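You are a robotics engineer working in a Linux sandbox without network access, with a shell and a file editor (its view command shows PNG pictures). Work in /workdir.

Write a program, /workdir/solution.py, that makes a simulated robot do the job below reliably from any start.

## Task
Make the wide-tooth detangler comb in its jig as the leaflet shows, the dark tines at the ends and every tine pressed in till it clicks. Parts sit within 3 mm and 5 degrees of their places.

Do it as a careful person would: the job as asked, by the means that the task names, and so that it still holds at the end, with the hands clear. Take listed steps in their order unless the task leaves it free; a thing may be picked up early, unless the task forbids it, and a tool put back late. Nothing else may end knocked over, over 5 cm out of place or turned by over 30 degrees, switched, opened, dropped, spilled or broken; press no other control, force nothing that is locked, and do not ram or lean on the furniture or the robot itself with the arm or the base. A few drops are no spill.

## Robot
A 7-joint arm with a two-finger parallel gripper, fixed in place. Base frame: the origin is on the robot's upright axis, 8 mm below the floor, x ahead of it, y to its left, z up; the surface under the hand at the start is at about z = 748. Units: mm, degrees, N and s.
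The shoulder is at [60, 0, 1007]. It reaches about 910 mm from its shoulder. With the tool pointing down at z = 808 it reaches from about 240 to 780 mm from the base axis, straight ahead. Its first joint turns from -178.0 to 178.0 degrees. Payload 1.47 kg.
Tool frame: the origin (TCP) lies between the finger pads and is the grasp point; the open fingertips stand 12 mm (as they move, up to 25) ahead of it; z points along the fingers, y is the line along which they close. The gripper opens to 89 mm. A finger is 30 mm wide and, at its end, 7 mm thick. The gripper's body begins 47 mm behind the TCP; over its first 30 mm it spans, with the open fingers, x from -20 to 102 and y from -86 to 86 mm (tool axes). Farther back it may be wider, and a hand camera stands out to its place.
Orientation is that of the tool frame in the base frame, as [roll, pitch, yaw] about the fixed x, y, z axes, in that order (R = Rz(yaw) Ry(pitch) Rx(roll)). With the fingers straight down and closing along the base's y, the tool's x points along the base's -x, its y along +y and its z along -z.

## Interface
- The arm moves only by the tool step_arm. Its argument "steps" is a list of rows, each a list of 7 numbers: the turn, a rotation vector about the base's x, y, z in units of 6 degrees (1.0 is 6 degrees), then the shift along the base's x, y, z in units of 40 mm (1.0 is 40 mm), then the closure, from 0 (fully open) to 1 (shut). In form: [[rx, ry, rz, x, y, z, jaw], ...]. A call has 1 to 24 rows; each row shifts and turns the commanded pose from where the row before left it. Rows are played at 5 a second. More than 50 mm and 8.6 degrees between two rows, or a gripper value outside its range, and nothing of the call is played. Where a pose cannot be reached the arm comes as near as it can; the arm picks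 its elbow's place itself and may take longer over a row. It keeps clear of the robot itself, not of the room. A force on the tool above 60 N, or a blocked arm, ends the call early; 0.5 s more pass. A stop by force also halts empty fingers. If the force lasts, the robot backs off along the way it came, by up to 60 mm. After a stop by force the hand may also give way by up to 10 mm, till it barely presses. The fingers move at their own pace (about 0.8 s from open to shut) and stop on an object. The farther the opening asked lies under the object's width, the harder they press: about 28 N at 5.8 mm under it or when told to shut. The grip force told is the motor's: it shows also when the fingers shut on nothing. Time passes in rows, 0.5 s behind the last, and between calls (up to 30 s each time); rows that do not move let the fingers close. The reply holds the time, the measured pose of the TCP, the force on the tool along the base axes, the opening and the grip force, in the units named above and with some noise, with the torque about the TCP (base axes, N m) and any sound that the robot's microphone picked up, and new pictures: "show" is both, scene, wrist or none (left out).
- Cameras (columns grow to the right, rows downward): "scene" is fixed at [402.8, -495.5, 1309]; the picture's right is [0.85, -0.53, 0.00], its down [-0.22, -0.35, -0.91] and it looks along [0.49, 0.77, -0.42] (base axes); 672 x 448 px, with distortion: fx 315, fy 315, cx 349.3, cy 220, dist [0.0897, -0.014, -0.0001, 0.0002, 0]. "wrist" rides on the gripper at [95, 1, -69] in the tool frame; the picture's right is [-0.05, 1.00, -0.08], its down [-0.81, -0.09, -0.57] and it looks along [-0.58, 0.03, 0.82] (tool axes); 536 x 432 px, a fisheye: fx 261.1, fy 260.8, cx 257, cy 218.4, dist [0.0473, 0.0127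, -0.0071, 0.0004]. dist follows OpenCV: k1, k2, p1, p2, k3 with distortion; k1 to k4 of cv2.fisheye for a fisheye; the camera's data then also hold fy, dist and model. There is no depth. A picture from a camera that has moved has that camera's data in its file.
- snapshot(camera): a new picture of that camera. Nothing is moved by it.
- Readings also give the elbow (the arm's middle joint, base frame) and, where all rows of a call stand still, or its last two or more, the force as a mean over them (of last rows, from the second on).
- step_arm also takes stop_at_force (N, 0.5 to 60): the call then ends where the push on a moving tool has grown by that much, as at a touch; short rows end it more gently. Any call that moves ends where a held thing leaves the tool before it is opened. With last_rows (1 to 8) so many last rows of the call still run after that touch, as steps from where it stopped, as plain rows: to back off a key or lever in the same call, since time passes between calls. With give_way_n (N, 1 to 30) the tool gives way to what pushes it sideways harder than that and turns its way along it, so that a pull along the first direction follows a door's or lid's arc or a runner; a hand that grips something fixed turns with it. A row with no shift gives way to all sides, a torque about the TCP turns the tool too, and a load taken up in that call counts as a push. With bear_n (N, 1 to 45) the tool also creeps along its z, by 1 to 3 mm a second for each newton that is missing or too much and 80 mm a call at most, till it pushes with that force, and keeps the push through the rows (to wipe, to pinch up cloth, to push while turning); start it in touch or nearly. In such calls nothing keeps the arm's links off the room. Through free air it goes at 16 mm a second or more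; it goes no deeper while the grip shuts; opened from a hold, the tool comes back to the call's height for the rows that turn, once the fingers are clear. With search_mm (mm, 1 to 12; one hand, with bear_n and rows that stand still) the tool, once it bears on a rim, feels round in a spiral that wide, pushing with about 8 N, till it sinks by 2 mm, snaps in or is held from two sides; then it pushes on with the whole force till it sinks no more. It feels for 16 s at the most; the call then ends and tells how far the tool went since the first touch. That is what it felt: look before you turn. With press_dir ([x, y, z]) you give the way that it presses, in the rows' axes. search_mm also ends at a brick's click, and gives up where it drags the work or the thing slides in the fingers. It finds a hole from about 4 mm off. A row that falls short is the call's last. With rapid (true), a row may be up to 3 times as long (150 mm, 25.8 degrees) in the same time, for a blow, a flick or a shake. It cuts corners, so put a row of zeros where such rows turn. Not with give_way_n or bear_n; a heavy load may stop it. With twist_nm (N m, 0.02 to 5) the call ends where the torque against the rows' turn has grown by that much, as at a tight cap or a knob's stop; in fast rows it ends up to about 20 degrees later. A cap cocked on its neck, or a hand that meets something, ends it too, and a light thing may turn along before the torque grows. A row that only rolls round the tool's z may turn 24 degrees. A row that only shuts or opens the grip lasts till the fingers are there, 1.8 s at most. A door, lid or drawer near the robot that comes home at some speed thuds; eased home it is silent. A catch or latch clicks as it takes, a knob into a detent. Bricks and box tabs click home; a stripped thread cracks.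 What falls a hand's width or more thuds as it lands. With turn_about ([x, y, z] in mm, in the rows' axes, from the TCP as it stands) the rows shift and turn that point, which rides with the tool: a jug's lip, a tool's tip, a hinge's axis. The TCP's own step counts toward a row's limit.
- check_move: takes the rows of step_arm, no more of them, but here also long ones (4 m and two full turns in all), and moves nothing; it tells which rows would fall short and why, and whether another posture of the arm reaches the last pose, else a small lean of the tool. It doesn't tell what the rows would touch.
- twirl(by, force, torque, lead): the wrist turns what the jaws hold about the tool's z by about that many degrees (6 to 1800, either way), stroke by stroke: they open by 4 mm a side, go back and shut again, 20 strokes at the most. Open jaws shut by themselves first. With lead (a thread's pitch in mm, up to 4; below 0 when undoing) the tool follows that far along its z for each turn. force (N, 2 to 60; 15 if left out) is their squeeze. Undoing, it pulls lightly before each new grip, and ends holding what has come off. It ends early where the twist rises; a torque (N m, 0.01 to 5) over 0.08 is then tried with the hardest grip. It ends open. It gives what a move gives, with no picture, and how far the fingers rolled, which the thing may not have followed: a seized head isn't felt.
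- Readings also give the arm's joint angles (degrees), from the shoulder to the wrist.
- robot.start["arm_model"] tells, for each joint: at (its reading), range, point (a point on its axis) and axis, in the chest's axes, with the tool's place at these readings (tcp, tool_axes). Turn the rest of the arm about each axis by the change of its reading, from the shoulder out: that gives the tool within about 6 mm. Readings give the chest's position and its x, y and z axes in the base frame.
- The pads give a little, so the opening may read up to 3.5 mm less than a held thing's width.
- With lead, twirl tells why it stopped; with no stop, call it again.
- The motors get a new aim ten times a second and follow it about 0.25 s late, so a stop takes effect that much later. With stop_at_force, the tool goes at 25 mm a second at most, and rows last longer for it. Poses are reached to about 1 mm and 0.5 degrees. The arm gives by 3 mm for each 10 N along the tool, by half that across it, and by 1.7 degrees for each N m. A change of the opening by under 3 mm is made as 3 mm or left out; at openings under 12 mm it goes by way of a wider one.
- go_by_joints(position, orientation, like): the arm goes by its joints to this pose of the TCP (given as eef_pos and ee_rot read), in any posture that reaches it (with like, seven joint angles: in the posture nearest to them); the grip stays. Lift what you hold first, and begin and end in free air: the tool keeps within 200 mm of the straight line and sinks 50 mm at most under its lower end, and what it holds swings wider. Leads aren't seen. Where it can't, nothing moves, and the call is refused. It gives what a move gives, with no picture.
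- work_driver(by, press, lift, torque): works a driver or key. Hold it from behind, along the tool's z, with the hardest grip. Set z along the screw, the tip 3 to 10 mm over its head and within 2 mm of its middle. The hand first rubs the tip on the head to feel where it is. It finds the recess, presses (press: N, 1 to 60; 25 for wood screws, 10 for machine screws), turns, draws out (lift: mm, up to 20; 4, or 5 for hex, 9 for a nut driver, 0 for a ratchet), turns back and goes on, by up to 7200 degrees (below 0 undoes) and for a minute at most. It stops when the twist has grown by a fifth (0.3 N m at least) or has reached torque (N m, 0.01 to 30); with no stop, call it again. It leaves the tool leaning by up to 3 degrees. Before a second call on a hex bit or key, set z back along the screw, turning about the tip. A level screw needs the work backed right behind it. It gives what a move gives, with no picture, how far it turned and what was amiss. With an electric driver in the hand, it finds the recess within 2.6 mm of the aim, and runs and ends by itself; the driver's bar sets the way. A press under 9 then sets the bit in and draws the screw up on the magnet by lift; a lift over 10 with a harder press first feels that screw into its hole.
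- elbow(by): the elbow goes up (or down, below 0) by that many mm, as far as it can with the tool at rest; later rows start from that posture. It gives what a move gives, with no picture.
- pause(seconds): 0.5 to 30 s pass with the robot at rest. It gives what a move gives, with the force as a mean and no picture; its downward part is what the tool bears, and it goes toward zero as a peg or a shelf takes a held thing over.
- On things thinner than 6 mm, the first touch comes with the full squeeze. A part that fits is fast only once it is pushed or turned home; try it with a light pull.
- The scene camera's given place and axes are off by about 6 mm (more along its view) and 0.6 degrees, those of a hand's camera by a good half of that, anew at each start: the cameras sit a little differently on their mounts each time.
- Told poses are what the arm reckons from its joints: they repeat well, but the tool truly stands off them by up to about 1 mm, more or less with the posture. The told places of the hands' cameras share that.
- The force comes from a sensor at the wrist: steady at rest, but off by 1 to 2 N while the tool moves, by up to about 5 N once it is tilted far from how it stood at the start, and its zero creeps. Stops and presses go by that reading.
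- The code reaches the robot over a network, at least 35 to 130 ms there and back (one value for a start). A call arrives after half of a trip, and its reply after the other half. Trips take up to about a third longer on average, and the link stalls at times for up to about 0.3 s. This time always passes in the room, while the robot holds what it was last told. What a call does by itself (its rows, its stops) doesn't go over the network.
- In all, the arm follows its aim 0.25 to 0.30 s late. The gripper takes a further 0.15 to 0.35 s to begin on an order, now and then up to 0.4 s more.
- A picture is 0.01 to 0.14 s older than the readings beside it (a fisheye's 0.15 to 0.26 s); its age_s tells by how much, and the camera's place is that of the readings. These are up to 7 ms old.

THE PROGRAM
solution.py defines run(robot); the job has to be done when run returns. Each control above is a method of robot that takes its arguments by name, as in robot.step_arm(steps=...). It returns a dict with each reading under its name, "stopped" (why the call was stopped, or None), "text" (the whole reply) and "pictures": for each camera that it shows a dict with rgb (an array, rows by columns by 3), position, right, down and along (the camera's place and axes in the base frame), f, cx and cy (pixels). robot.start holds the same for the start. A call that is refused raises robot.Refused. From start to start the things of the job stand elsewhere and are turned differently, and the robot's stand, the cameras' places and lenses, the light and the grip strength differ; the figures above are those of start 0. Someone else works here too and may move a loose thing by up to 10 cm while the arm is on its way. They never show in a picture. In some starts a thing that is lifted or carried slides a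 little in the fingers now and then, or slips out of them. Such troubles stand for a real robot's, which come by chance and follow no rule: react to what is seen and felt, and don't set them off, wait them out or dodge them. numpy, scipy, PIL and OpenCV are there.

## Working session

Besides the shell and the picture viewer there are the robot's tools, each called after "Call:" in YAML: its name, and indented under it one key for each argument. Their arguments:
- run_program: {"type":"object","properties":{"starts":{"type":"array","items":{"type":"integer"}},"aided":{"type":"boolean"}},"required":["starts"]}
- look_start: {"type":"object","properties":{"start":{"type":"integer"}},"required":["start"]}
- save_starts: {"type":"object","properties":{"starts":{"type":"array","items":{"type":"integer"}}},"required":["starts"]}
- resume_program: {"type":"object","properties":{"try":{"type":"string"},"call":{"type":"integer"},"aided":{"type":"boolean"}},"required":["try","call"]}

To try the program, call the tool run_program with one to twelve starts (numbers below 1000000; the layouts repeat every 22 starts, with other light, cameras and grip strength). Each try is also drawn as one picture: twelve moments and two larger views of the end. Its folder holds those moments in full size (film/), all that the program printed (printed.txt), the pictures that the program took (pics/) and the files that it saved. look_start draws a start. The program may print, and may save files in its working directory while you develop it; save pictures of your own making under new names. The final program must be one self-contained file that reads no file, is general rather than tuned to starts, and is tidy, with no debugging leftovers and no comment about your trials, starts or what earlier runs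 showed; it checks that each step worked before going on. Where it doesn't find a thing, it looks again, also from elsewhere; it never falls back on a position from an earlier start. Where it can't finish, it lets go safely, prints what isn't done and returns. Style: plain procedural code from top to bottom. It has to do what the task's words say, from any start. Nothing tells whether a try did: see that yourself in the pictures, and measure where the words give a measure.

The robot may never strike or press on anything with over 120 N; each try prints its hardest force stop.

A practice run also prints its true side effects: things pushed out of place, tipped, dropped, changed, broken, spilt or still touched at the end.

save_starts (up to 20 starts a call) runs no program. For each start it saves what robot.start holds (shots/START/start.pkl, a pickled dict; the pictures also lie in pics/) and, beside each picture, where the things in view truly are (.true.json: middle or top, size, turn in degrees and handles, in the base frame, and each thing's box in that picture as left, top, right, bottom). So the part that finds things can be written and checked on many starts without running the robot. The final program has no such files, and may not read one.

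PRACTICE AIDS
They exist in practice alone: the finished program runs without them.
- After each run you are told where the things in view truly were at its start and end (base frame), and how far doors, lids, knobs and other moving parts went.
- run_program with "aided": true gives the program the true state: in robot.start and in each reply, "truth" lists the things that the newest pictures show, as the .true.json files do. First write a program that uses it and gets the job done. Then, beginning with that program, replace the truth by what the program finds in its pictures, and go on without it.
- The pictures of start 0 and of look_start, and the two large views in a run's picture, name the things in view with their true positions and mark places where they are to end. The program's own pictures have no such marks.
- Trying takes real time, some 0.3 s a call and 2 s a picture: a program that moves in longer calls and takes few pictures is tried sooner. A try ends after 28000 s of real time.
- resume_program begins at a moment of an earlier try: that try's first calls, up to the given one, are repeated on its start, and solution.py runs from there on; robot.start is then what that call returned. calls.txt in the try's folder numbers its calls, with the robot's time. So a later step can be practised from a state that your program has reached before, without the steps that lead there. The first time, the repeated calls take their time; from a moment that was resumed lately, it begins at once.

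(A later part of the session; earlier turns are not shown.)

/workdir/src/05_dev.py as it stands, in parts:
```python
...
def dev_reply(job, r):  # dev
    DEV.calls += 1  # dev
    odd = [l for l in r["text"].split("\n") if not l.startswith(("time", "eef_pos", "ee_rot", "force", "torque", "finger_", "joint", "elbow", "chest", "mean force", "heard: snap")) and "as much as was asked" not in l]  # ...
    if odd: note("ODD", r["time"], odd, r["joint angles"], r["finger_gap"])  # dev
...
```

```bash
cd /workdir; for s in 6 7 8 10 12 13 15 16; do echo == $s; grep -E "RESULT|ODD|nudge|\] gap|\] foot \[|foot None" runs/018_start$s/log.txt | cut -c1-150 | awk '/RESULT/{print; next} {printf "%s | ", $0}' | sed -e 's/\[[0-9]*\] //g' | cut -c1-520 | grep -E "False|nudge|ODD"; done
```

```text
== 6
gap 10.9 10.74 [-0.02 -0.18  1.06] 27.7 | foot [-0.25  2.  ] ('true', array([ 0.04, -0.22,  0.75]), 20, -88.0) 20.0 [-8.68 -0.   43.23] | nudge [-2.77  0.5  -2.32] | RESULT 0 True
gap 9.2 9.07 [ 0.07 -0.23  0.02] 27.9 | foot [0.65 2.9 ] ('true', array([-0.24,  0.  ,  0.23]), 20, -120.0) 20.0 [-8.18  0.   43.14] | nudge [-4.09  0.56 -1.96] | RESULT 2 True
gap 9.2 9.07 [ 0.03 -0.24 -0.03] 27.7 | foot [0.2 2. ] ('true', array([-0.52, -0.24,  1.29]), 20, -52.0) 20.0 [-7.71  0.   42.97] | nudge [-3.18  0.66 -1.45] | ODD 351.3 ['stops so far: 1', 'stopped in row 1: the arm was blocked (hand on something outside); the commanded pose is now the measured one'] [ | ODD 352.2 ['stops so far: 1'] [54.6, 37.1, -30.7, 92.7, 23.8, 53.2, 103.4] 0.0 | ODD 353.0 ['stops so far: 1'] [54.6, 36.9, -30.7, 93.0, 23.9, 52.9, 103.4] 0.0 | ODD 353.8 ['stops so far: 1'] [54.6, 36.9, -30.6, 9
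ODD 367.6 ['stops so far: 1'] [56.9, 51.9, -26.4, 57.9, 21.0, 74.5, 122.0] 22.1 | ODD 368.8 ['stops so far: 1'] [57.2, 53.7, -25.4, 62.0, 21.8, 68.6, 121.2] 22.1 | ODD 371.4 ['stops so far: 1'] [58.2, 57.0, -26.4, 64.4, 24.6, 63.7, 119.7] 22.1 | ODD 372.3 ['stops so far: 1'] [58.2, 57.0, -26.3, 64.5, 24.6, 63.6, 119.7] 22.1 | ODD 373.1 ['stops so far: 1'] [58.1, 57.4, -26.2, 64.5, 24.7, 63.2, 119.6] 22.1 | ODD 374.0 ['stops so far: 1'] [58.2, 57.5, -26.1, 64.6, 24.8, 63.0, 119.7] 22.1 | ODD 374.8 ['stops so far: 1'
ODD 458.7 ['stops so far: 2'] [61.5, 42.9, -24.7, 72.7, 18.0, 68.4, 124.1] 22.1 | ODD 460.7 ['stops so far: 2'] [61.7, 45.4, -23.7, 76.2, 18.9, 62.0, 123.6] 22.1 | ODD 463.3 ['stops so far: 2'] [62.4, 49.2, -24.4, 78.0, 21.8, 57.2, 121.9] 22.1 | ODD 464.2 ['stops so far: 2'] [62.0, 49.6, -24.3, 76.9, 21.7, 58.6, 121.9] 22.1 | ODD 465.2 ['stops so far: 2'] [62.3, 49.6, -24.3, 77.9, 21.8, 56.9, 121.8] 22.1 | ODD 466.0 ['stops so far: 2'] [62.2, 49.9, -24.2, 77.9, 21.9, 56.6, 121.7] 22.1 | ODD 466.8 ['stops so far: 2'
ODD 501.6 ['stops so far: 2'] [51.2, 31.4, -28.6, 92.3, 16.5, 60.4, 106.1] 21.6 | ODD 503.6 ['stops so far: 2'] [47.9, 58.8, -19.5, 43.6, 18.7, 79.1, 112.2] 21.6 | ODD 504.9 ['stops so far: 2'] [47.3, 63.2, -18.6, 42.7, 19.1, 75.3, 111.7] 21.6 | ODD 507.6 ['stops so far: 2'] [47.7, 65.6, -18.2, 46.1, 19.5, 69.7, 111.5] 21.6 | ODD 508.5 ['stops so far: 2'] [47.8, 65.3, -18.1, 46.5, 19.5, 69.6, 111.0] 21.6 | ODD 509.3 ['stops so far: 2'] [47.8, 65.8, -18.1, 46.2, 19.5, 69.3, 111.5] 21.6 | ODD 510.3 ['stops so far: 2'
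ODD 543.8 ['stops so far: 2'] [50.1, 29.5, -29.0, 95.4, 18.4, 58.8, 102.9] 21.6 | ODD 546.1 ['stops so far: 2'] [44.8, 60.2, -21.1, 43.0, 26.5, 73.1, 126.3] 22.1 | ODD 547.5 ['stops so far: 2'] [44.3, 64.8, -20.1, 42.2, 27.0, 69.2, 125.9] 22.1 | ODD 550.0 ['stops so far: 2'] [44.4, 67.7, -19.4, 43.9, 27.5, 64.6, 124.9] 21.6 | ODD 550.8 ['stops so far: 2'] [44.3, 67.7, -19.2, 44.1, 27.8, 64.7, 125.2] 22.1 | ODD 552.0 ['stops so far: 2'] [44.5, 67.5, -19.1, 45.2, 27.9, 63.5, 124.7] 22.1 | ODD 552.8 ['stops so far: 2'
ODD 587.0 ['stops so far: 2'] [42.7, 25.6, -23.9, 100.3, 23.7, 55.2, 95.9] 21.6 | ODD 588.5 ['stops so far: 2'] [48.8, 24.3, -29.4, 87.2, 12.4, 71.6, 105.7] 21.6 | ODD 589.5 ['stops so far: 2'] [48.7, 24.4, -29.4, 86.9, 12.5, 71.8, 105.6] 21.6 | 
== 7
gap 8.3 8.65 [-0.16 -0.26  0.19] 21.9 | RESULT 6 False
== 8
gap 8.8 8.76 [-0.2   0.04  0.04] 27.3 | foot [-0.35  1.85] ('true', array([-0.08,  0.87,  0.96]), 20, -122.0) 20.0 [-8.21 -0.   42.46] | nudge [-2.02  3.6   0.21] | ODD 226.6 ['stops so far: 1', 'stopped in row 1: the arm was blocked; the commanded pose is now the measured one'] [-55.3, 36.1, -3.7, 87.9, 3.6 | ODD 227.4 ['stops so far: 1'] [-55.3, 35.9, -3.7, 88.3, 3.6, 52.4, 105.2] 0.0 | ODD 228.1 ['stops so far: 1'] [-55.3, 35.8, -3.7, 88.4, 3.7, 52.1, 105.1] 0.0 | ODD 228.9 ['stops so far: 1'] [-55.3, 35.9, -3.7
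ODD 242.4 ['stops so far: 1'] [-54.8, 38.1, -5.0, 77.5, 4.2, 61.4, 104.9] 22.0 | ODD 244.2 ['stops so far: 1'] [-42.7, 55.2, -9.7, 47.9, 8.0, 77.5, 145.7] 22.0 | ODD 245.4 ['stops so far: 1'] [-42.4, 56.5, -9.8, 52.4, 8.6, 71.6, 145.2] 22.0 | ODD 247.9 ['stops so far: 1'] [-43.4, 58.6, -7.4, 56.0, 7.3, 65.8, 145.5] 22.0 | ODD 248.7 ['stops so far: 1'] [-43.1, 58.8, -7.6, 55.6, 7.0, 66.1, 145.8] 22.0 | ODD 249.5 ['stops so far: 1'] [-43.2, 59.4, -7.6, 55.1, 7.0, 66.1, 145.8] 22.0 | ODD 250.2 ['stops so far: 1'] [-43
ODD 283.5 ['stops so far: 1'] [-55.1, 33.6, -5.3, 84.0, 3.2, 62.7, 104.9] 21.6 | ODD 286.6 ['stops so far: 1'] [-79.4, 43.8, -3.4, 67.2, 2.8, 69.0, 52.6] 21.6 | ODD 288.5 ['stops so far: 1'] [-78.9, 46.1, -3.9, 70.3, 2.9, 63.6, 52.6] 21.6 | ODD 290.9 ['stops so far: 1'] [-79.9, 49.2, -2.2, 72.5, 1.8, 58.3, 53.7] 21.6 | ODD 291.6 ['stops so far: 1'] [-80.3, 49.4, -1.9, 72.1, 2.1, 58.7, 52.9] 21.6 | ODD 292.4 ['stops so far: 1'] [-80.2, 49.8, -2.0, 72.1, 2.1, 58.3, 52.8] 21.6 | ODD 293.2 ['stops so far: 1'] [-79.8, 4
ODD 325.1 ['stops so far: 1'] [-57.1, 32.8, -4.3, 85.2, 2.8, 62.2, 103.5] 22.4 | ODD 327.8 ['stops so far: 1'] [-80.4, 34.4, -1.7, 82.7, 1.1, 62.7, 43.6] 22.4 | ODD 329.0 ['stops so far: 1'] [-81.8, 37.1, 0.2, 85.4, -0.2, 57.4, 43.8] 22.4 | ODD 332.3 ['stops so far: 1'] [-81.5, 40.9, -0.4, 87.0, 0.2, 52.0, 44.0] 22.4 | ODD 333.1 ['stops so far: 1'] [-81.4, 40.9, -0.4, 87.1, 0.2, 52.0, 44.1] 22.4 | ODD 333.8 ['stops so far: 1'] [-81.8, 41.5, -0.1, 86.6, 0.6, 52.1, 43.2] 22.4 | ODD 334.6 ['stops so far: 1'] [-81.4, 4
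ODD 413.1 ['stops so far: 2'] [-59.2, 34.9, -3.2, 82.5, 2.6, 59.7, 102.5] 22.0 | ODD 415.4 ['stops so far: 2'] [-51.9, 57.4, 0.5, 44.8, 8.2, 72.3, 122.1] 22.0 | ODD 416.7 ['stops so far: 2'] [-51.7, 61.0, 0.4, 46.0, 8.6, 67.6, 121.0] 22.0 | ODD 419.9 ['stops so far: 2'] [-51.4, 63.4, 0.1, 48.8, 9.2, 62.4, 120.6] 22.0 | ODD 420.6 ['stops so far: 2'] [-51.4, 63.0, 0.1, 49.7, 9.3, 61.9, 120.5] 22.0 | ODD 421.4 ['stops so far: 2'] [-51.4, 64.1, 0.1, 48.1, 9.2, 62.5, 120.1] 22.0 | ODD 422.1 ['stops so far: 2'] [-51.3, 6
ODD 453.9 ['stops so far: 2'] [-67.0, 30.2, 0.3, 90.0, 11.1, 59.2, 93.4] 21.6 | ODD 456.4 ['stops so far: 2'] [-75.9, 25.3, -7.3, 97.2, 3.5, 57.6, 81.1] 21.6 | ODD 458.3 ['stops so far: 2'] [-78.1, 28.8, -5.2, 99.1, 3.5, 52.3, 80.6] 21.6 | ODD 460.9 ['stops so far: 2'] [-77.3, 32.9, -5.7, 100.7, 4.0, 46.5, 81.1] 21.6 | ODD 461.7 ['stops so far: 2'] [-77.4, 32.8, -5.6, 101.0, 4.0, 46.3, 80.6] 21.6 | ODD 462.4 ['stops so far: 2'] [-77.9, 33.4, -5.3, 100.8, 4.6, 46.1, 80.0] 21.6 | ODD 463.2 ['stops so far: 2'] [-77.8,
ODD 494.8 ['stops so far: 2'] [-64.9, 30.4, 0.8, 88.8, -0.4, 60.8, 101.6] 22.4 | ODD 496.0 ['stops so far: 2'] [-64.2, 27.5, -0.4, 78.2, 0.3, 74.4, 101.1] 22.4 | ODD 496.9 ['stops so far: 2'] [-64.2, 27.5, -0.4, 78.1, 0.2, 74.4, 101.1] 22.4 | 
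== 10
gap 9.7 9.43 [-0.39 -0.31  0.28] 22.8 | ODD 180.8 ['heard: thud', 'stopped in row 8: the held thing left the tool; the commanded pose is now the measured one'] [37.8, 39.0, -25.8, 76.8 | RESULT 2 False
gap 9.2 9.43 [ 0.2  -0.44  0.32] 23.1 | ODD 199.5 ['stopped in row 5: the held thing left the tool; the commanded pose is now the measured one'] [32.5, 49.8, -18.8, 56.6, 14.5, 75.4, 1 | RESULT 3 False
gap 9.2 9.43 [ 0.65 -0.32  0.27] 23.0 | ODD 296.3 ['stopped in row 5: the held thing left the tool; the commanded pose is now the measured one'] [20.0, 58.1, -12.2, 43.3, 22.6, 71.3, 1 | RESULT 6 False
== 12
gap 10.8 10.77 [-0.06 -0.4  -0.37] 23.1 | foot [0.15 2.6 ] ('true', array([-0.99,  1.16, -0.98]), 20, -34.0) 20.0 [-8.84 -0.   43.63] | nudge [-2.22  3.41  0.17] | RESULT 0 False
gap 9.1 9.09 [-0.03 -0.11 -0.31] 22.9 | foot [-0.3  2.6] ('true', array([-0.57,  0.88, -1.32]), 20, -35.0) 20.0 [-8.87  0.   42.37] | nudge [-2.78  2.11 -0.2 ] | RESULT 1 True
gap 9.1 9.09 [-0.27 -0.16 -0.47] 23.4 | foot [-0.15  2.  ] ('true', array([-0.22,  0.46, -1.29]), 20, -35.0) 20.0 [-8.8   0.   42.68] | nudge [-2.74  1.03  0.25] | RESULT 2 True
gap 9.1 9.09 [-0.27 -0.53 -0.05] 23.1 | foot [-0.15  2.15] ('true', array([-0.34,  1.02, -1.4 ]), 20, -3.0) 20.0 [-8.85 -0.   42.43] | nudge [-2.81  1.26  0.18] | RESULT 3 True
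gap 9.1 9.09 [-0.16 -0.15 -0.31] 22.3 | foot [-1.2  -5.65] ('true', array([ 0.49,  0.64, -0.91]), 20, -35.0) 20.0 [-8.17 -0.   42.31] | nudge [-3.25  1.65  0.15] | RESULT 4 False
gap 9.1 9.09 [ 0.37 -0.09 -0.01] 23.2 | foot [-0.5 -5.2] ('true', array([-0.65,  0.87, -1.24]), 20, -35.0) 20.0 [-8.55  0.   42.58] | nudge [-2.5   1.15  0.03] | RESULT 5 True
gap 9.1 9.09 [-0.35 -0.82  0.03] 22.9 | foot [-0.9 -4.3] ('true', array([-1.14,  0.31, -1.16]), 21, 28.0) 20.0 [-8.3  -0.   42.36] | nudge [ 0.07  0.1  -0.05] | RESULT 6 False
== 13
gap 8.7 8.83 [-0.06  0.13  0.04] 27.7 | foot [0.05 2.  ] ('true', array([-0.24, -0.24,  0.56]), 20, -135.0) 20.0 [-8.67  0.   42.12] | nudge [-3.1   0.86 -0.51] | ODD 200.1 ['stops so far: 1', 'stopped in row 1: the arm was blocked; the commanded pose is now the measured one'] [-10.2, 36.5, 26.3, 92.2, -18 | ODD 200.9 ['stops so far: 1'] [-10.2, 36.4, 26.3, 92.4, -18.6, 51.8, 125.9] 0.0 | ODD 201.7 ['stops so far: 1'] [-10.2, 36.3, 26.3, 92.7, -18.6, 51.5, 126.0] 0.0 | ODD 202.6 ['stops so far: 1'] [-10.2, 36.3, 26
ODD 217.5 ['stops so far: 1'] [-9.0, 37.0, 27.0, 83.9, -17.7, 59.9, 124.9] 22.0 | ODD 219.9 ['stops so far: 1'] [-41.2, 20.8, 28.5, 107.4, -11.5, 54.6, 65.9] 22.0 | ODD 221.2 ['stops so far: 1'] [-41.2, 25.3, 28.5, 109.0, -15.9, 49.7, 69.0] 22.0 | ODD 223.8 ['stops so far: 1'] [-39.3, 29.8, 25.8, 110.3, -18.6, 44.2, 70.7] 22.0 | ODD 224.8 ['stops so far: 1'] [-39.9, 29.7, 26.2, 110.9, -18.1, 43.2, 70.0] 22.0 | ODD 225.6 ['stops so far: 1'] [-39.6, 30.2, 26.0, 110.7, -18.2, 43.4, 70.1] 22.0 | ODD 226.4 ['stops so fa
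ODD 293.4 ['stops so far: 1'] [-15.5, 35.7, 33.6, 87.7, -21.3, 62.9, 126.5] 22.0 | ODD 295.6 ['stops so far: 1'] [-46.1, 12.5, 31.7, 118.1, -8.1, 51.6, 93.2] 22.0 | ODD 296.8 ['stops so far: 1'] [-44.2, 17.4, 29.5, 120.0, -11.8, 45.6, 96.2] 22.0 | ODD 299.2 ['stops so far: 1'] [-41.5, 22.3, 26.4, 122.0, -16.3, 38.6, 99.6] 22.0 | ODD 300.1 ['stops so far: 1'] [-42.0, 22.4, 26.7, 122.0, -15.7, 38.6, 98.9] 22.0 | ODD 300.9 ['stops so far: 1'] [-43.6, 23.5, 28.4, 121.4, -17.3, 39.3, 99.9] 22.0 | ODD 301.7 ['stops so fa
ODD 368.8 ['stops so far: 1'] [-20.3, 36.5, 38.2, 88.5, -24.2, 63.5, 127.2] 22.0 | ODD 370.6 ['stops so far: 1'] [-1.0, 39.0, 34.7, 82.8, -23.0, 65.5, 170.5] 22.0 | ODD 371.8 ['stops so far: 1'] [0.1, 41.7, 32.5, 85.6, -24.5, 59.8, 171.6] 22.0 | ODD 374.2 ['stops so far: 1'] [2.6, 44.5, 28.2, 87.4, -24.2, 54.2, 172.0] 22.0 | ODD 375.3 ['stops so far: 1'] [2.8, 44.8, 28.2, 86.9, -24.2, 54.4, 171.6] 22.0 | ODD 376.1 ['stops so far: 1'] [2.7, 44.8, 28.0, 87.4, -24.3, 53.8, 171.7] 22.0 | ODD 376.9 ['stops so far: 1'] [
ODD 435.9 ['stops so far: 2, the hardest at 60 N'] [-20.0, 33.4, 34.6, 91.5, -21.0, 60.6, 124.0] 22.0 | ODD 437.6 ['stops so far: 2, the hardest at 60 N'] [4.3, 45.1, 28.1, 70.2, -20.8, 69.8, 166.2] 22.0 | ODD 438.8 ['stops so far: 2, the hardest at 60 N'] [4.4, 46.8, 26.7, 74.4, -21.6, 63.5, 166.9] 22.0 | ODD 441.4 ['stops so far: 2, the hardest at 60 N'] [4.0, 50.8, 26.7, 75.7, -24.2, 58.8, 168.1] 22.0 | ODD 442.2 ['stops so far: 2, the hardest at 60 N'] [4.1, 51.2, 26.8, 75.0, -23.9, 59.6, 167.8] 22.0 | ODD 443.
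ODD 510.9 ['stops so far: 2, the hardest at 60 N'] [-21.5, 33.0, 34.6, 92.3, -20.6, 61.1, 122.3] 22.0 | ODD 512.8 ['stops so far: 2, the hardest at 60 N'] [7.5, 54.3, 25.7, 53.0, -21.1, 76.6, 162.3] 22.0 | ODD 514.0 ['stops so far: 2, the hardest at 60 N'] [7.5, 55.9, 24.6, 57.2, -21.7, 71.0, 162.5] 22.0 | ODD 516.6 ['stops so far: 2, the hardest at 60 N'] [5.8, 58.4, 25.9, 61.3, -24.4, 64.7, 164.1] 22.0 | ODD 517.5 ['stops so far: 2, the hardest at 60 N'] [6.0, 59.0, 25.8, 60.2, -24.0, 65.5, 164.2] 22.0 | ODD 518.
ODD 601.3 ['stops so far: 3, the hardest at 60 N'] [6.1, 60.1, 26.5, 43.4, -19.1, 75.7, 137.0] 22.0 | ODD 602.7 ['stops so far: 3, the hardest at 60 N'] [5.4, 62.1, 25.7, 47.7, -18.9, 69.5, 136.9] 22.0 | ODD 605.1 ['stops so far: 3, the hardest at 60 N'] [4.8, 65.9, 27.3, 48.2, -22.3, 66.2, 138.0] 22.0 | ODD 606.0 ['stops so far: 3, the hardest at 60 N'] [4.4, 65.7, 27.5, 49.0, -22.1, 65.5, 137.9] 22.0 | ODD 606.8 ['stops so far: 3, the hardest at 60 N'] [4.5, 66.2, 27.3, 49.0, -22.1, 65.0, 137.9] 22.0 | ODD 607.6 
ODD 644.4 ['stops so far: 3, the hardest at 60 N'] [-28.0, 28.9, 34.6, 98.6, -12.5, 56.1, 113.1] 22.3 | ODD 645.7 ['stops so far: 3, the hardest at 60 N'] [-23.2, 24.8, 33.1, 87.0, -13.8, 72.2, 115.4] 22.3 | ODD 646.7 ['stops so far: 3, the hardest at 60 N'] [-23.2, 24.7, 33.1, 87.2, -13.8, 72.1, 115.4] 22.3 | 
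== 15
gap 8.7 8.68 [-0.2   0.33  0.36] 27.7 | foot [ 0.8  -5.35] ('true', array([-0.24, -0.25,  0.29]), 20, -94.0) 20.0 [-8.01 -0.   42.18] | nudge [0.3  0.26 0.43] | ODD 399.0 ['stops so far: 1', 'stopped in row 1: the arm was blocked; the commanded pose is now the measured one'] [11.6, 26.0, 5.3, 102.3, -2.7 | ODD 399.8 ['stops so far: 1'] [11.6, 25.9, 5.2, 102.6, -2.8, 47.2, 112.6] 0.0 | ODD 400.6 ['stops so far: 1'] [11.6, 26.0, 5.2, 102.6, -2.8, 46.8, 112.6] 0.0 | ODD 401.3 ['stops so far: 1'] [11.6, 26.0, 5.2, 102.
ODD 413.7 ['stops so far: 1'] [12.2, 25.9, 4.7, 95.7, -2.3, 54.3, 112.2] 22.1 | ODD 416.4 ['stops so far: 1'] [-3.2, 28.3, -1.3, 90.7, 0.6, 61.2, 89.8] 22.1 | ODD 418.4 ['stops so far: 1'] [-3.1, 30.9, -1.5, 94.2, 0.8, 54.7, 89.5] 22.1 | ODD 420.8 ['stops so far: 1'] [-4.6, 34.9, 0.4, 95.6, -0.5, 49.3, 90.4] 22.1 | ODD 421.6 ['stops so far: 1'] [-5.0, 35.1, 0.7, 95.4, 0.0, 49.8, 89.9] 22.1 | ODD 422.3 ['stops so far: 1'] [-4.6, 35.1, 0.4, 96.0, -0.5, 48.7, 90.4] 22.1 | ODD 423.1 ['stops so far: 1'] [-4.6, 35.4, 0.4
ODD 450.4 ['stops so far: 1'] [8.6, 23.1, 7.4, 99.1, -3.3, 58.1, 111.5] 22.1 | ODD 451.6 ['stops so far: 1'] [8.8, 18.7, 7.2, 89.6, -2.3, 71.8, 110.6] 22.1 | ODD 452.6 ['stops so far: 1'] [8.8, 18.8, 7.2, 89.5, -2.3, 71.9, 110.6] 22.1 | 
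== 16
ODD 75.0 ['stopped in row 3: the held thing left the tool; the commanded pose is now the measured one'] [57.6, 49.3, -53.0, 95.7, 45.1, 58.9, 84. | gap 10.1 9.95 [0.01 0.29 0.19] 27.6 | foot [0.05 1.85] ('true', array([0.53, 0.3 , 0.51]), 20, -54.0) 20.0 [-8.56  0.   42.59] | RESULT 0 True
gap 8.5 8.4 [-0.15  0.02 -0.02] 28.3 | ODD 316.7 ['heard: thud, thud', 'stopped in row 14: the held thing left the tool; the commanded pose is now the measured one'] [71.1, 44.1, -60. | RESULT 5 False
gap 8.5 8.4 [-0.15  0.11 -0.11] 28.1 | ODD 350.3 ['heard: thud, thud', 'stopped in row 9: the held thing left the tool; the commanded pose is now the measured one'] [72.3, 32.7, -54.5 | RESULT 6 False
```

```bash
cd /workdir && sed -i 's/"heard: snap"))/"heard: snap", "stops so far"))/' src/05_dev.py && cat > dev/seg.py <<'E'
import sys,re
f,i=sys.argv[1],int(sys.argv[2])
L=[l.rstrip() for l in open(f'runs/{f}/log.txt') if not re.search(r"ODD [\d.]+ \['stops so far[^']*'\]",l)]
ends=[k for k,l in enumerate(L) if 'RESULT' in l]
a=ends[i-1]+1 if i else next(k for k,l in enumerate(L) if 'TAKE' in l)
for l in L[a:(ends[i]+1 if i<len(ends) else None)]: print(re.sub(r'\s+',' ',l)[:170])
E
python3 dev/seg.py 018_start13 1 | grep -v lower
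```

```text
[88] TAKE light [ 619.4 -146.29 741.64] cost 4.04 heading 30.0 tilt 0.0
[98] gap 8.7 8.83 [-0.06 0.13 0.04] 27.7
[103] holes [-0.05 0.22 0. ] 0.06 7 ('true', array([-0.99, 0.17, -8.01]), 0, -104.0)
[103] foot edge 0.27
[103] foot [0.05 2. ] ('true', array([-0.24, -0.24, 0.56]), 20, -135.0) 20.0 [-8.67 0. 42.12]
[110] press [-0.34 0.92 2.5 ] [0. 0. 0.] 8.7
[111] press [-0.15 -0.27 1.1 ] [ 0.24 -0.07 -0.03] 8.7
[112] press [-0.1 0.16 0.11] [ 0.19 -0.71 1.27] 8.7
[113] press [ 0.14 0.02 -0.49] [-0.19 0.03 2.97] 8.7
[114] press [ 0.02 0.16 -0.99] [-0.6 0.85 4.57] 8.7
[115] press [-0.1 0.19 -1.56] [-0.35 1.12 5.97] 8.7
[116] press [-0.09 0.15 -1.93] [1. 0.21 7.67] 8.7
[117] press [ 0.27 0.04 -3.35] [-0.29 0. 8.37] 8.7
[118] press [ 0.27 0.06 -3.52] [-0.02 -0.24 10.87] 8.7
[119] press [ 0.03 0.23 -4.12] [-0.3 0.92 13.37] 8.7
[120] press [ 0.11 0.06 -4.5 ] [-0.7 0.42 14.97] 8.7
[121] press [ 0.18 -0.23 -4.6 ] [-1.32 1.3 17.37] 8.7
[122] press [ 0.37 -0.07 -5.97] [ 0.13 0.82 18.47] 8.7
[123] press [ 0.59 0.13 -7.27] [ 0.53 -0.83 17.47] 8.7
[124] press [ 0.62 0.03 -8.77] [-0.05 -0.97 18.57] 8.7
[125] press [ 0.93 -0.07 -11.16] [-0.08 -0.87 18.97] 8.7
[126] eased [0.93 0.22 1.97] 0.49 10.67
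[129] nudge [-3.1 0.86 -0.51]
[139] press [1.01 0.09 9.17] [0. 0. 0.] 0.0
[140] press [ 0.01 -0.04 7.47] [ 0.11 -0.36 0. ] 0.0
[141] press [ 0.33 -0.07 6.37] [ 0.49 -0.26 0.3 ] 0.0
[142] press [ 0.11 -0.02 5.07] [ 0.52 0.05 -0.2 ] 0.0
[143] press [-0.12 -0.63 4.78] [0.38 0.22 2.7 ] 0.0
[144] press [ 0.22 -0.62 4.8 ] [ 0.13 -0.04 4.3 ] 0.0
[145] press [ 0.58 -0.3 4.51] [ 0.88 -0.17 6.8 ] 0.0
[146] press [ 0.84 -0.39 4.43] [ 0.91 -0.27 9.1 ] 0.0
[147] press [ 1.87 -1.13 4.34] [ 1.1 -0.22 11.6 ] 0.0
[148] press [ 2.12 -1.44 4.17] [ 1.1 -0.63 13.8 ] 0.0
[149] press [ 2.66 -1.14 4.07] [ 1.46 -0.44 14.9 ] 0.0
[150] press [ 3.48 -1.46 3.49] [ 1.61 -0.61 17.3 ] 0.0
[151] press [ 3.91 -1.82 3.41] [ 1.39 -0.56 19.7 ] 0.0
[152] press [ 4.57 -2.78 3.12] [ 1.34 -0.37 22. ] 0.0
[153] press [ 4.73 -2.7 3.16] [ 1.63 -0.71 24.6 ] 0.0
[154] press [ 4.82 -3.14 3.06] [ 1.15 -0. 27.4 ] 0.0
[155] press [ 4.82 -3.44 3.07] [ 0.84 0.03 30. ] 0.0
[156] press [ 4.72 -3.52 3.08] [-0.88 0.33 32.8 ] 0.0
[157] press [ 4.32 -3.88 3.19] [-0.15 0.3 33.8 ] 0.0
[158] press [ 4.29 -4.08 3.11] [-0.47 0.33 36.2 ] 0.0
[159] press [ 4.31 -4.03 3.13] [-0.73 0.57 38.6 ] 0.0
[160] press [ 4.33 -4.17 3.03] [-1.74 1.77 41.3 ] 0.0
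[161] press [ 4.31 -4.2 3.04] [-0.68 1.2 43.4 ] 0.0
[162] press [ 4.25 -4.31 2.96] [-1.02 0.92 45.4 ] 0.0
[163] ODD 200.1 ['stops so far: 1', 'stopped in row 1: the arm was blocked; the commanded pose is now the measured one'] [-10.2, 36.5, 26.3, 92.2, -18.6, 52.1, 125.8] 0.0
[163] press [ 4.2 -6.03 4.09] [-0.42 0.13 3. ] 0.0
[164] press [ 4.46 -6.17 4.02] [-0.11 0.11 6. ] 0.0
[165] press [ 5.21 -5.77 3.94] [0.16 0.28 8.1 ] 0.0
[166] press [ 5.35 -6.19 3.86] [ 0.3 0.1 10.6] 0.0
[167] press [ 5.74 -5.72 3.66] [ 0.72 0.51 11.9 ] 0.0
[168] press [ 5.87 -6.17 3.58] [-0.15 0.3 14.1 ] 0.0
[169] press [ 6.1 -6.41 3.52] [ 0.26 0.3 16.4 ] 0.0
[170] press [ 6.27 -6.57 3.54] [-0.3 0.47 18.7 ] 0.0
[171] press [ 6.66 -7.27 3.36] [-0.57 0.31 20.8 ] 0.0
[172] press [ 6.73 -7.02 3.38] [ 0.16 0.28 22.9 ] 0.0
[173] press [ 6.92 -7.23 3.3 ] [ 0.11 0.06 25.6 ] 0.0
[174] press [ 7.11 -7.49 3.33] [-0.4 0.04 28.3 ] 0.0
[175] press [ 7.12 -8.3 3.15] [ 0.06 -0.16 30.4 ] 0.0
[176] press [ 7.23 -8.27 3.08] [-0.28 -0.45 32.8 ] 0.0
[177] press [ 7.44 -8.58 3.1 ] [-0.36 -0.57 35. ] 0.0
[178] press [ 7.5 -8.55 3.04] [ 0.03 -0.48 36.9 ] 0.0
[180] eased [0.37 0.22 0.2 ] -4.78 1.74
[180] RESULT 1 False
```

```bash
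cd /workdir && python3 dev/seg.py 018_start12 0 | grep -v lower | cut -c1-75
```

```text
[46] TAKE dark [338.07 169.49 748.77] cost 3.6 heading 30.0 tilt 0.0
[55] gap 10.8 10.77 [-0.06 -0.4 -0.37] 23.1
[60] holes [1.61 0.54 0. ] -0.03 8 ('true', array([ 1.22, 0.79, -9.77]), 0,
[60] foot edge 0.42
[60] foot [0.15 2.6 ] ('true', array([-0.99, 1.16, -0.98]), 20, -34.0) 20.0
[67] press [-0.3 -0.04 2.33] [0. 0. 0.] 10.8
[68] press [ 0.55 -0.49 1.12] [-0.19 0.01 0.22] 10.8
[69] press [-0.87 -0.17 -0.38] [-0.58 -0.11 0.92] 10.8
[70] press [-0.11 0.56 -0.98] [-1.51 0.24 2.22] 10.8
[71] press [-0.09 0.27 -1.78] [-0.24 0.81 4.22] 10.8
[72] press [ 0.01 0.51 -3.4 ] [-1.74 -0.88 5.02] 10.8
[73] press [ 0.31 0.5 -3.9 ] [-2.18 -0.3 7.52] 10.8
[74] press [ 0.49 0.45 -4.99] [-0.67 -0.32 10.32] 10.8
[75] press [ 0.5 0.31 -6.58] [-1.51 0.34 11.82] 10.8
[76] press [ 0.51 0.13 -7.98] [-0.13 0.71 13.02] 10.8
[77] press [ 1.1 0.21 -10.19] [-0.18 -0.19 13.02] 10.8
[78] eased [ 1.79 -0.22 1.22] 0.98 9.2
[81] nudge [-2.22 3.41 0.17]
[91] press [0.33 0.29 8.63] [0. 0. 0.] 0.0
[92] press [0.02 0.37 7.43] [ 0. -0.18 0.11] 0.0
[93] press [-0.06 0.07 5.93] [-0.21 -0.09 0.01] 0.0
[94] press [-0.26 0.06 4.73] [0.18 0.13 0.31] 0.0
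[95] press [-0.21 -0.04 2.85] [0.28 0.24 0.11] 0.0
[96] press [-0.2 -0.24 2.65] [0.08 0.12 2.01] 0.0
[97] press [ 0.03 -0.71 2.25] [ 0.21 -0.27 6.31] 0.0
[98] press [ 0. -0.36 1.75] [ 0.49 -0.05 9.21] 0.0
[99] press [ 0.3 -1.08 1.43] [ 0.57 0.35 11.91] 0.0
[100] press [ 0.79 -0.9 1.23] [ 0.79 0.06 15.61] 0.0
[101] press [ 1.03 -1.58 1.03] [ 0.8 -0.14 19.41] 0.0
[102] press [ 1.38 -1.61 0.92] [ 0.62 -0.45 21.81] 0.0
[103] press [ 1.52 -2.24 0.82] [ 1.32 -0.51 25.31] 0.0
[104] press [ 1.72 -2.37 0.52] [ 1.21 -0.41 28.91] 0.0
[105] press [ 1.56 -2.36 0.43] [ 1.34 -0.91 32.41] 0.0
[106] press [ 1.6 -2.27 0.42] [ 0.21 -0.27 36.61] 0.0
[107] press [ 1.32 -2.38 0.09] [-1.45 0.64 39.71] 0.0
[108] press [ 1.24 -2.63 -0.01] [-0.93 0.27 43.51] 0.0
[109] press [ 1.06 -3.18 -0.11] [-0.81 -0.03 45.41] 0.0
[110] press [ 0.73 -3.44 -0.32] [-1.09 -0.44 48.91] 0.0
[111] eased [0.31 0.08 1.21] -2.65 2.97
[111] RESULT 0 False
```

```bash
cd /workdir && cat > dev/prs.py <<'E'
"""One line per press: (z,force) pairs and final xy."""
import sys,re
for f in sys.argv[1:]:
    print('==',f); cur=[]
    for l in open(f'runs/{f}/log.txt'):
        if '   press' in l:
            v=[list(map(float,x.split())) for x in re.findall(r'\[([^\]]*)\]',l)[1:3]]; cur.append(v+['snap' in l])
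        elif 'eased' in l:
            t=[c for c in cur if c[1][2]>1.8] or cur
            print('  touch z %.1f xy %s | last-1 z %.1f F %.0f | end z %.1f F %.0f xy %s Fxy %s %s'%(t[0][0][2],t[0][0][:2],cur[-2][0][2],cur[-2][1][2],t[-1][0][2],t[-1][1][2],t[-1][0][:2],t[-1][1][:2],'SNAP' if cur[-1][2] else ''),end='\n'); cur=[]
        elif 'RESULT' in l: print(l.strip())
E
python3 dev/prs.py 018_start12 018_start6 018_start13
```

```text
== 018_start12
  touch z -1.0 xy [-0.11, 0.56] | last-1 z -8.0 F 13 | end z -10.2 F 13 xy [1.1, 0.21] Fxy [-0.18, -0.19] 
  touch z 2.6 xy [-0.2, -0.24] | last-1 z -0.1 F 45 | end z -0.3 F 49 xy [0.73, -3.44] Fxy [-1.09, -0.44] 
[111] RESULT 0 False
  touch z -1.3 xy [-0.14, -0.07] | last-1 z -8.6 F 13 | end z -10.2 F 12 xy [0.94, -0.31] Fxy [-0.56, -0.49] 
  touch z 2.4 xy [-0.16, -0.83] | last-1 z 0.8 F 19 | end z -2.7 F 17 xy [0.69, -0.67] Fxy [-1.2, -0.58] SNAP
[170] RESULT 1 True
  touch z -1.4 xy [-0.65, -0.02] | last-1 z -9.6 F 12 | end z -11.3 F 14 xy [0.66, -0.25] Fxy [-2.08, -1.85] 
  touch z 2.0 xy [-0.35, -0.13] | last-1 z -1.4 F 31 | end z -2.7 F 32 xy [0.94, -1.41] Fxy [-1.6, 0.28] SNAP
[235] RESULT 2 True
  touch z -1.4 xy [-0.36, -0.14] | last-1 z -9.9 F 12 | end z -11.5 F 12 xy [0.22, -0.27] Fxy [-2.06, -0.29] 
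  touch z 2.2 xy [-0.25, 0.43] | last-1 z 1.3 F 10 | end z -2.3 F 6 xy [1.19, 0.51] Fxy [-0.28, -0.04] SNAP
[293] RESULT 3 True
  touch z -0.6 xy [-0.3, -0.44] | last-1 z -9.9 F 13 | end z -12.1 F 13 xy [0.65, -1.35] Fxy [-1.92, -0.64] 
  touch z 2.0 xy [-0.12, 0.83] | last-1 z 0.1 F 45 | end z 0.1 F 48 xy [1.93, -0.3] Fxy [-0.01, 2.33] 
[362] RESULT 4 False
  touch z -1.0 xy [-0.13, -0.35] | last-1 z -8.1 F 12 | end z -10.3 F 12 xy [0.23, -0.69] Fxy [-0.66, -0.38] 
  touch z 2.2 xy [0.08, -0.41] | last-1 z 1.2 F 11 | end z -2.3 F 9 xy [1.82, -0.19] Fxy [0.11, 0.4] SNAP
[419] RESULT 5 True
  touch z 0.8 xy [-0.22, 0.53] | last-1 z 0.8 F 8 | end z 0.8 F 11 xy [-0.38, 0.34] Fxy [-0.03, 1.23] 
  touch z 0.7 xy [-0.32, -0.16] | last-1 z 0.6 F 6 | end z 0.6 F 9 xy [-0.17, -0.22] Fxy [-0.53, 0.53] 
  touch z 0.8 xy [-0.6, -0.4] | last-1 z 0.7 F 7 | end z 0.7 F 11 xy [-0.57, -0.39] Fxy [0.39, 1.2] 
  touch z 0.6 xy [-0.17, -0.2] | last-1 z 0.6 F 6 | end z 0.7 F 9 xy [-0.23, -0.17] Fxy [0.1, 0.95] 
  touch z 7.4 xy [-0.08, -0.25] | last-1 z 6.7 F 46 | end z 6.6 F 50 xy [0.41, -3.55] Fxy [-0.71, -1.31] 
[512] RESULT 6 False
  touch z -1.7 xy [-0.15, -0.15] | last-1 z -6.1 F 12 | end z -9.5 F 10 xy [0.26, 0.42] Fxy [-1.65, -0.28] SNAP
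[546] RESULT 7 True
== 018_start6
  touch z -0.7 xy [0.5, -0.15] | last-1 z -9.4 F 19 | end z -11.7 F 20 xy [0.16, -0.32] Fxy [0.2, -1.09] 
  touch z 4.9 xy [-0.2, -0.21] | last-1 z 3.4 F 23 | end z 0.1 F 21 xy [-0.44, -0.19] Fxy [1.04, -0.28] SNAP
[113] RESULT 0 True
  touch z -1.0 xy [-0.0, -0.16] | last-1 z -7.6 F 18 | end z -12.1 F 12 xy [-0.43, 0.2] Fxy [1.74, -3.43] SNAP
[151] RESULT 1 True
  touch z -0.2 xy [0.12, 0.27] | last-1 z -9.9 F 18 | end z -11.8 F 18 xy [0.09, 0.1] Fxy [0.34, -0.46] 
  touch z 4.9 xy [0.92, -0.13] | last-1 z 3.3 F 20 | end z -0.0 F 18 xy [-0.08, -0.58] Fxy [0.49, 0.29] SNAP
[216] RESULT 2 True
  touch z -1.3 xy [-0.14, 0.01] | last-1 z -8.7 F 18 | end z -10.3 F 19 xy [-0.12, -0.21] Fxy [0.35, -0.78] 
  touch z 5.1 xy [0.5, -0.16] | last-1 z 3.7 F 35 | end z 3.6 F 38 xy [0.55, -11.0] Fxy [0.17, 0.08] 
[308] RESULT 3 False
  touch z -0.7 xy [0.38, -0.16] | last-1 z -9.9 F 18 | end z -11.4 F 19 xy [0.01, -0.53] Fxy [-0.73, -0.98] 
  touch z 5.0 xy [-0.21, -0.39] | last-1 z 3.3 F 35 | end z 3.3 F 36 xy [0.85, -17.25] Fxy [-0.52, -3.94] 
[399] RESULT 4 False
  touch z -1.0 xy [0.17, 0.07] | last-1 z -9.0 F 18 | end z -14.5 F 13 xy [-0.04, 0.83] Fxy [1.45, -2.03] SNAP
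[437] RESULT 5 True
  touch z -1.1 xy [0.46, -0.52] | last-1 z -7.9 F 18 | end z -12.1 F 15 xy [0.31, 0.45] Fxy [0.78, -3.64] SNAP
[475] RESULT 6 True
  touch z -0.1 xy [-0.4, -0.24] | last-1 z -8.7 F 11 | end z -11.3 F 17 xy [0.07, 0.35] Fxy [0.51, -0.12] SNAP
[513] RESULT 7 True
== 018_start13
  touch z -0.0 xy [0.05, -0.52] | last-1 z -7.8 F 19 | end z -13.9 F 13 xy [-0.38, 1.04] Fxy [1.21, -2.89] SNAP
[88] RESULT 0 True
  touch z -0.5 xy [0.14, 0.02] | last-1 z -8.8 F 19 | end z -11.2 F 19 xy [0.93, -0.07] Fxy [-0.08, -0.87] 
  touch z 4.8 xy [-0.12, -0.63] | last-1 z 3.1 F 35 | end z 3.0 F 37 xy [7.5, -8.55] Fxy [0.03, -0.48] 
[180] RESULT 1 False
  touch z -0.2 xy [-0.18, -0.07] | last-1 z -8.6 F 20 | end z -10.9 F 19 xy [0.82, -0.25] Fxy [0.82, -0.78] 
  touch z 4.8 xy [0.63, 0.0] | last-1 z 3.1 F 46 | end z 3.0 F 48 xy [5.01, -1.33] Fxy [-1.39, 1.97] 
[255] RESULT 2 False
  touch z -0.2 xy [-0.2, -0.13] | last-1 z -9.2 F 18 | end z -10.4 F 19 xy [0.46, -0.11] Fxy [0.65, -1.22] 
  touch z 5.0 xy [0.1, -0.39] | last-1 z 3.2 F 47 | end z 3.1 F 49 xy [5.68, -3.87] Fxy [-0.11, 0.36] 
[330] RESULT 3 False
  touch z -0.3 xy [-0.45, -0.26] | last-1 z -9.0 F 18 | end z -10.4 F 18 xy [-0.37, -0.01] Fxy [0.36, -0.52] 
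  touch z 4.8 xy [0.54, -0.3] | last-1 z 3.4 F 19 | end z 3.4 F 19 xy [0.86, -1.65] Fxy [-0.17, -0.38] SNAP
[394] RESULT 4 True
  touch z -0.1 xy [0.44, 0.03] | last-1 z -9.1 F 19 | end z -10.2 F 20 xy [1.0, -0.35] Fxy [0.83, -0.96] 
  touch z 4.8 xy [-0.2, -0.53] | last-1 z 3.2 F 46 | end z 3.1 F 49 xy [4.02, -4.17] Fxy [-0.99, 0.41] 
[469] RESULT 5 False
  touch z -0.1 xy [-0.4, -0.08] | last-1 z -9.4 F 19 | end z -10.9 F 19 xy [0.17, -0.54] Fxy [0.49, -0.7] 
  touch z 4.8 xy [-0.42, -0.69] | last-1 z 3.1 F 37 | end z 3.2 F 40 xy [6.95, -8.43] Fxy [-0.49, 0.31] 
[561] RESULT 6 False
  touch z -0.3 xy [0.23, -0.01] | last-1 z -8.0 F 20 | end z -12.9 F 15 xy [0.27, 0.89] Fxy [0.75, -1.98] SNAP
[599] RESULT 7 True
```

```bash
cd /workdir && for s in 12 15; do grep -E "holes|\] foot \[" runs/018_start$s/log.txt | sed -E 's/ +/ /g' | cut -c1-110; done; python3 dev/seg.py 018_start15 6 | grep -v lower | cut -c1-75 | sed -n 6,32p; python3 dev/seg.py 018_start7 6
```

```text
[60] holes [1.61 0.54 0. ] -0.03 8 ('true', array([ 1.22, 0.79, -9.77]), 0, -3.0)
[60] foot [0.15 2.6 ] ('true', array([-0.99, 1.16, -0.98]), 20, -34.0) 20.0 [-8.84 -0. 43.63]
[126] holes [1.93 0.8 0. ] -0.02 7 ('true', array([ 1.22, 0.79, -9.77]), 0, -3.0)
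[126] foot [-0.3 2.6] ('true', array([-0.57, 0.88, -1.32]), 20, -35.0) 20.0 [-8.87 0. 42.37]
[185] holes [2.01 0.7 0. ] 0.04 6 ('true', array([ 1.22, 0.8 , -9.77]), 0, -3.0)
[185] foot [-0.15 2. ] ('true', array([-0.22, 0.46, -1.29]), 20, -35.0) 20.0 [-8.8 0. 42.68]
[250] holes [1.95 1.01 0. ] 0.07 5 ('true', array([ 1.22, 0.8 , -9.77]), 0, -3.0)
[250] foot [-0.15 2.15] ('true', array([-0.34, 1.02, -1.4 ]), 20, -3.0) 20.0 [-8.85 -0. 42.43]
[308] holes [1.51 0.95 0. ] 0.08 4 ('true', array([ 0.17, 1.74, -9.77]), 0, -3.0)
[308] foot [-1.2 -5.65] ('true', array([ 0.49, 0.64, -0.91]), 20, -35.0) 20.0 [-8.17 -0. 42.31]
[377] holes [1.98 1. 0. ] 0.05 3 ('true', array([ 1.17, 1.79, -9.77]), 0, -3.0)
[377] foot [-0.5 -5.2] ('true', array([-0.65, 0.87, -1.24]), 20, -35.0) 20.0 [-8.55 0. 42.58]
[434] holes [1.72 1.34 0. ] 0.03 2 ('true', array([ 1.17, 1.79, -9.77]), 0, -3.0)
[434] foot [-0.9 -4.3] ('true', array([-1.14, 0.31, -1.16]), 21, 28.0) 20.0 [-8.3 -0. 42.36]
[527] holes [1.78 0.75 0. ] -0.01 1 ('true', array([ 1.22, 0.8 , -9.77]), 0, -3.0)
[527] foot [0.5 1.7] ('true', array([ 0.25, 0.09, -1.02]), 21, -3.0) 20.0 [-8.61 -0. 42.27]
[59] holes [ 0.51 -0.4 0. ] -0.16 8 ('true', array([-0.54, -0.12, -9.01]), 0, -95.0)
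[59] foot [-0.6 2.15] ('true', array([-0.65, 0.32, -0.13]), 20, -52.0) 20.0 [-8.79 -0. 42.58]
[92] holes [ 0.08 -0.45 0. ] 0.01 7 ('true', array([-0.54, -0.12, -9.01]), 0, -94.0)
[92] foot [0.05 1.85] ('true', array([-0.88, 0.65, -0.39]), 20, -52.0) 20.0 [-8.16 -0. 42.59]
[124] holes [ 0.01 -0.29 0. ] 0.13 6 ('true', array([-0.54, -0.12, -9.01]), 0, -94.0)
[124] foot [0.35 1.55] ('true', array([-0.62, 0.28, -0.21]), 20, -52.0) 20.0 [-8.45 0. 42.98]
[158] holes [ 0.1 -0.9 0. ] 0.01 5 ('true', array([-0.54, -0.12, -9.01]), 0, -94.0)
[158] foot [-0.2 1.4] ('true', array([-0.31, 0.12, -0.22]), 20, -15.0) 20.0 [-8.38 -0. 42.46]
[191] holes [ 0.15 -0.26 0. ] 0.1 4 ('true', array([-0.54, -0.12, -9.01]), 0, -94.0)
[191] foot [0. 1.1] ('true', array([-0.67, -0.21, 0.2 ]), 24, -95.0) 24.0 [-7.36 -0. 42.89]
[224] holes [ 0.12 -0.23 0. ] 0.11 3 ('true', array([-0.62, 0.88, -9.01]), 0, -94.0)
[224] foot [-0.15 1.55] ('true', array([-0.58, -0.07, -0.72]), 20, -137.0) 20.0 [-8.61 -0. 42.06]
[256] holes [ 0.92 -0.22 0. ] 0.04 2 ('true', array([-0.62, 0.88, -9.01]), 0, -94.0)
[256] foot [ 0.8 -5.35] ('true', array([-0.24, -0.25, 0.29]), 20, -94.0) 20.0 [-8.01 -0. 42.18]
[370] holes [1.21 0.06 0. ] -0.0 1 ('true', array([ 0.37, 0.95, -9.01]), 0, -94.0)
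[370] foot [-0.2 2.15] ('true', array([-0.96, -0.42, -0.43]), 20, -95.0) 20.0 [-8.37 0. 43.34]
[263] press [0.63 0.06 3.16] [0. 0. 0.] 8.7
[264] press [0.53 0.05 2.16] [-0.04 -0.08 -0.01] 8.7
[265] press [ 0.06 -0.67 1.18] [ 0.59 -0.54 1.69] 8.7
[266] press [-0.04 -0.6 1.18] [-0.02 0.92 4.29] 8.7
[267] press [-0.08 -0.66 1.19] [0.83 0.28 6.39] 8.7
[268] press [-0.04 -0.68 1.18] [ 0.19 -0.47 8.79] 8.7
[269] eased [0.08 0.45 0.99] -1.18 0.0
[275] press [-0.2 0.54 2.67] [0. 0. 0.] 8.7
[276] press [-0.11 0.74 1.47] [-0.22 0.02 -0.2 ] 8.7
[277] press [ 0.68 -0.4 1.07] [-0.57 0.6 1.8 ] 8.7
[278] press [ 0.65 -0.47 1.09] [0.02 0.84 4.9 ] 8.7
[279] press [ 0.6 -0.63 1.11] [-0.38 2.02 7.7 ] 8.7
[280] press [ 0.66 -0.52 1.02] [-0.48 2.11 10.5 ] 8.7
[281] eased [-0.04 -0.22 0.6 ] -1.09 0.06
[287] press [ 0.7 -0.01 4.56] [0. 0. 0.] 8.7
[288] press [0.59 0.16 2.06] [ 0.49 -0.12 -0.3 ] 8.7
[289] press [-0.19 -0.18 1.36] [ 0.49 -0.12 -0.1 ] 8.7
[290] press [ 0.53 -0.52 1.06] [0.51 0.98 2.7 ] 8.7
[291] press [ 0.53 -0.49 1.05] [-0.4 1.01 4.7 ] 8.7
[292] press [ 0.56 -0.52 1.08] [0.35 0.37 6.7 ] 8.7
[293] press [ 0.57 -0.62 1.08] [-0.38 2.02 9.7 ] 8.7
[294] eased [-0.14 0.58 0.5 ] -1.06 -0.02
[300] press [ 0.08 -0.19 3.33] [0. 0. 0.] 8.7
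[301] press [0.07 0.01 2.13] [ 0.04 -0.08 0.07] 8.7
[302] press [ 0.18 -0.18 1.03] [-0.23 0.8 1.97] 8.7
[303] press [ 0.25 -0.17 1.05] [-0.19 0.31 4.97] 8.7
[304] press [ 0.18 -0.15 1. ] [-0.89 1.56 7.37] 8.7
[243] TAKE light [644.68 433.69 737.64] cost 5.2 heading -10.0 tilt 4.0
[252] lower [ 0.08 -0.35] [-0.22 0.45] [ 0.18 -0.85] [-0.12 0.25] [-0.32 -0.15 0.69]
[253] gap 8.3 8.65 [-0.16 -0.26 0.19] 21.9
[254] RESULT 6 False
```

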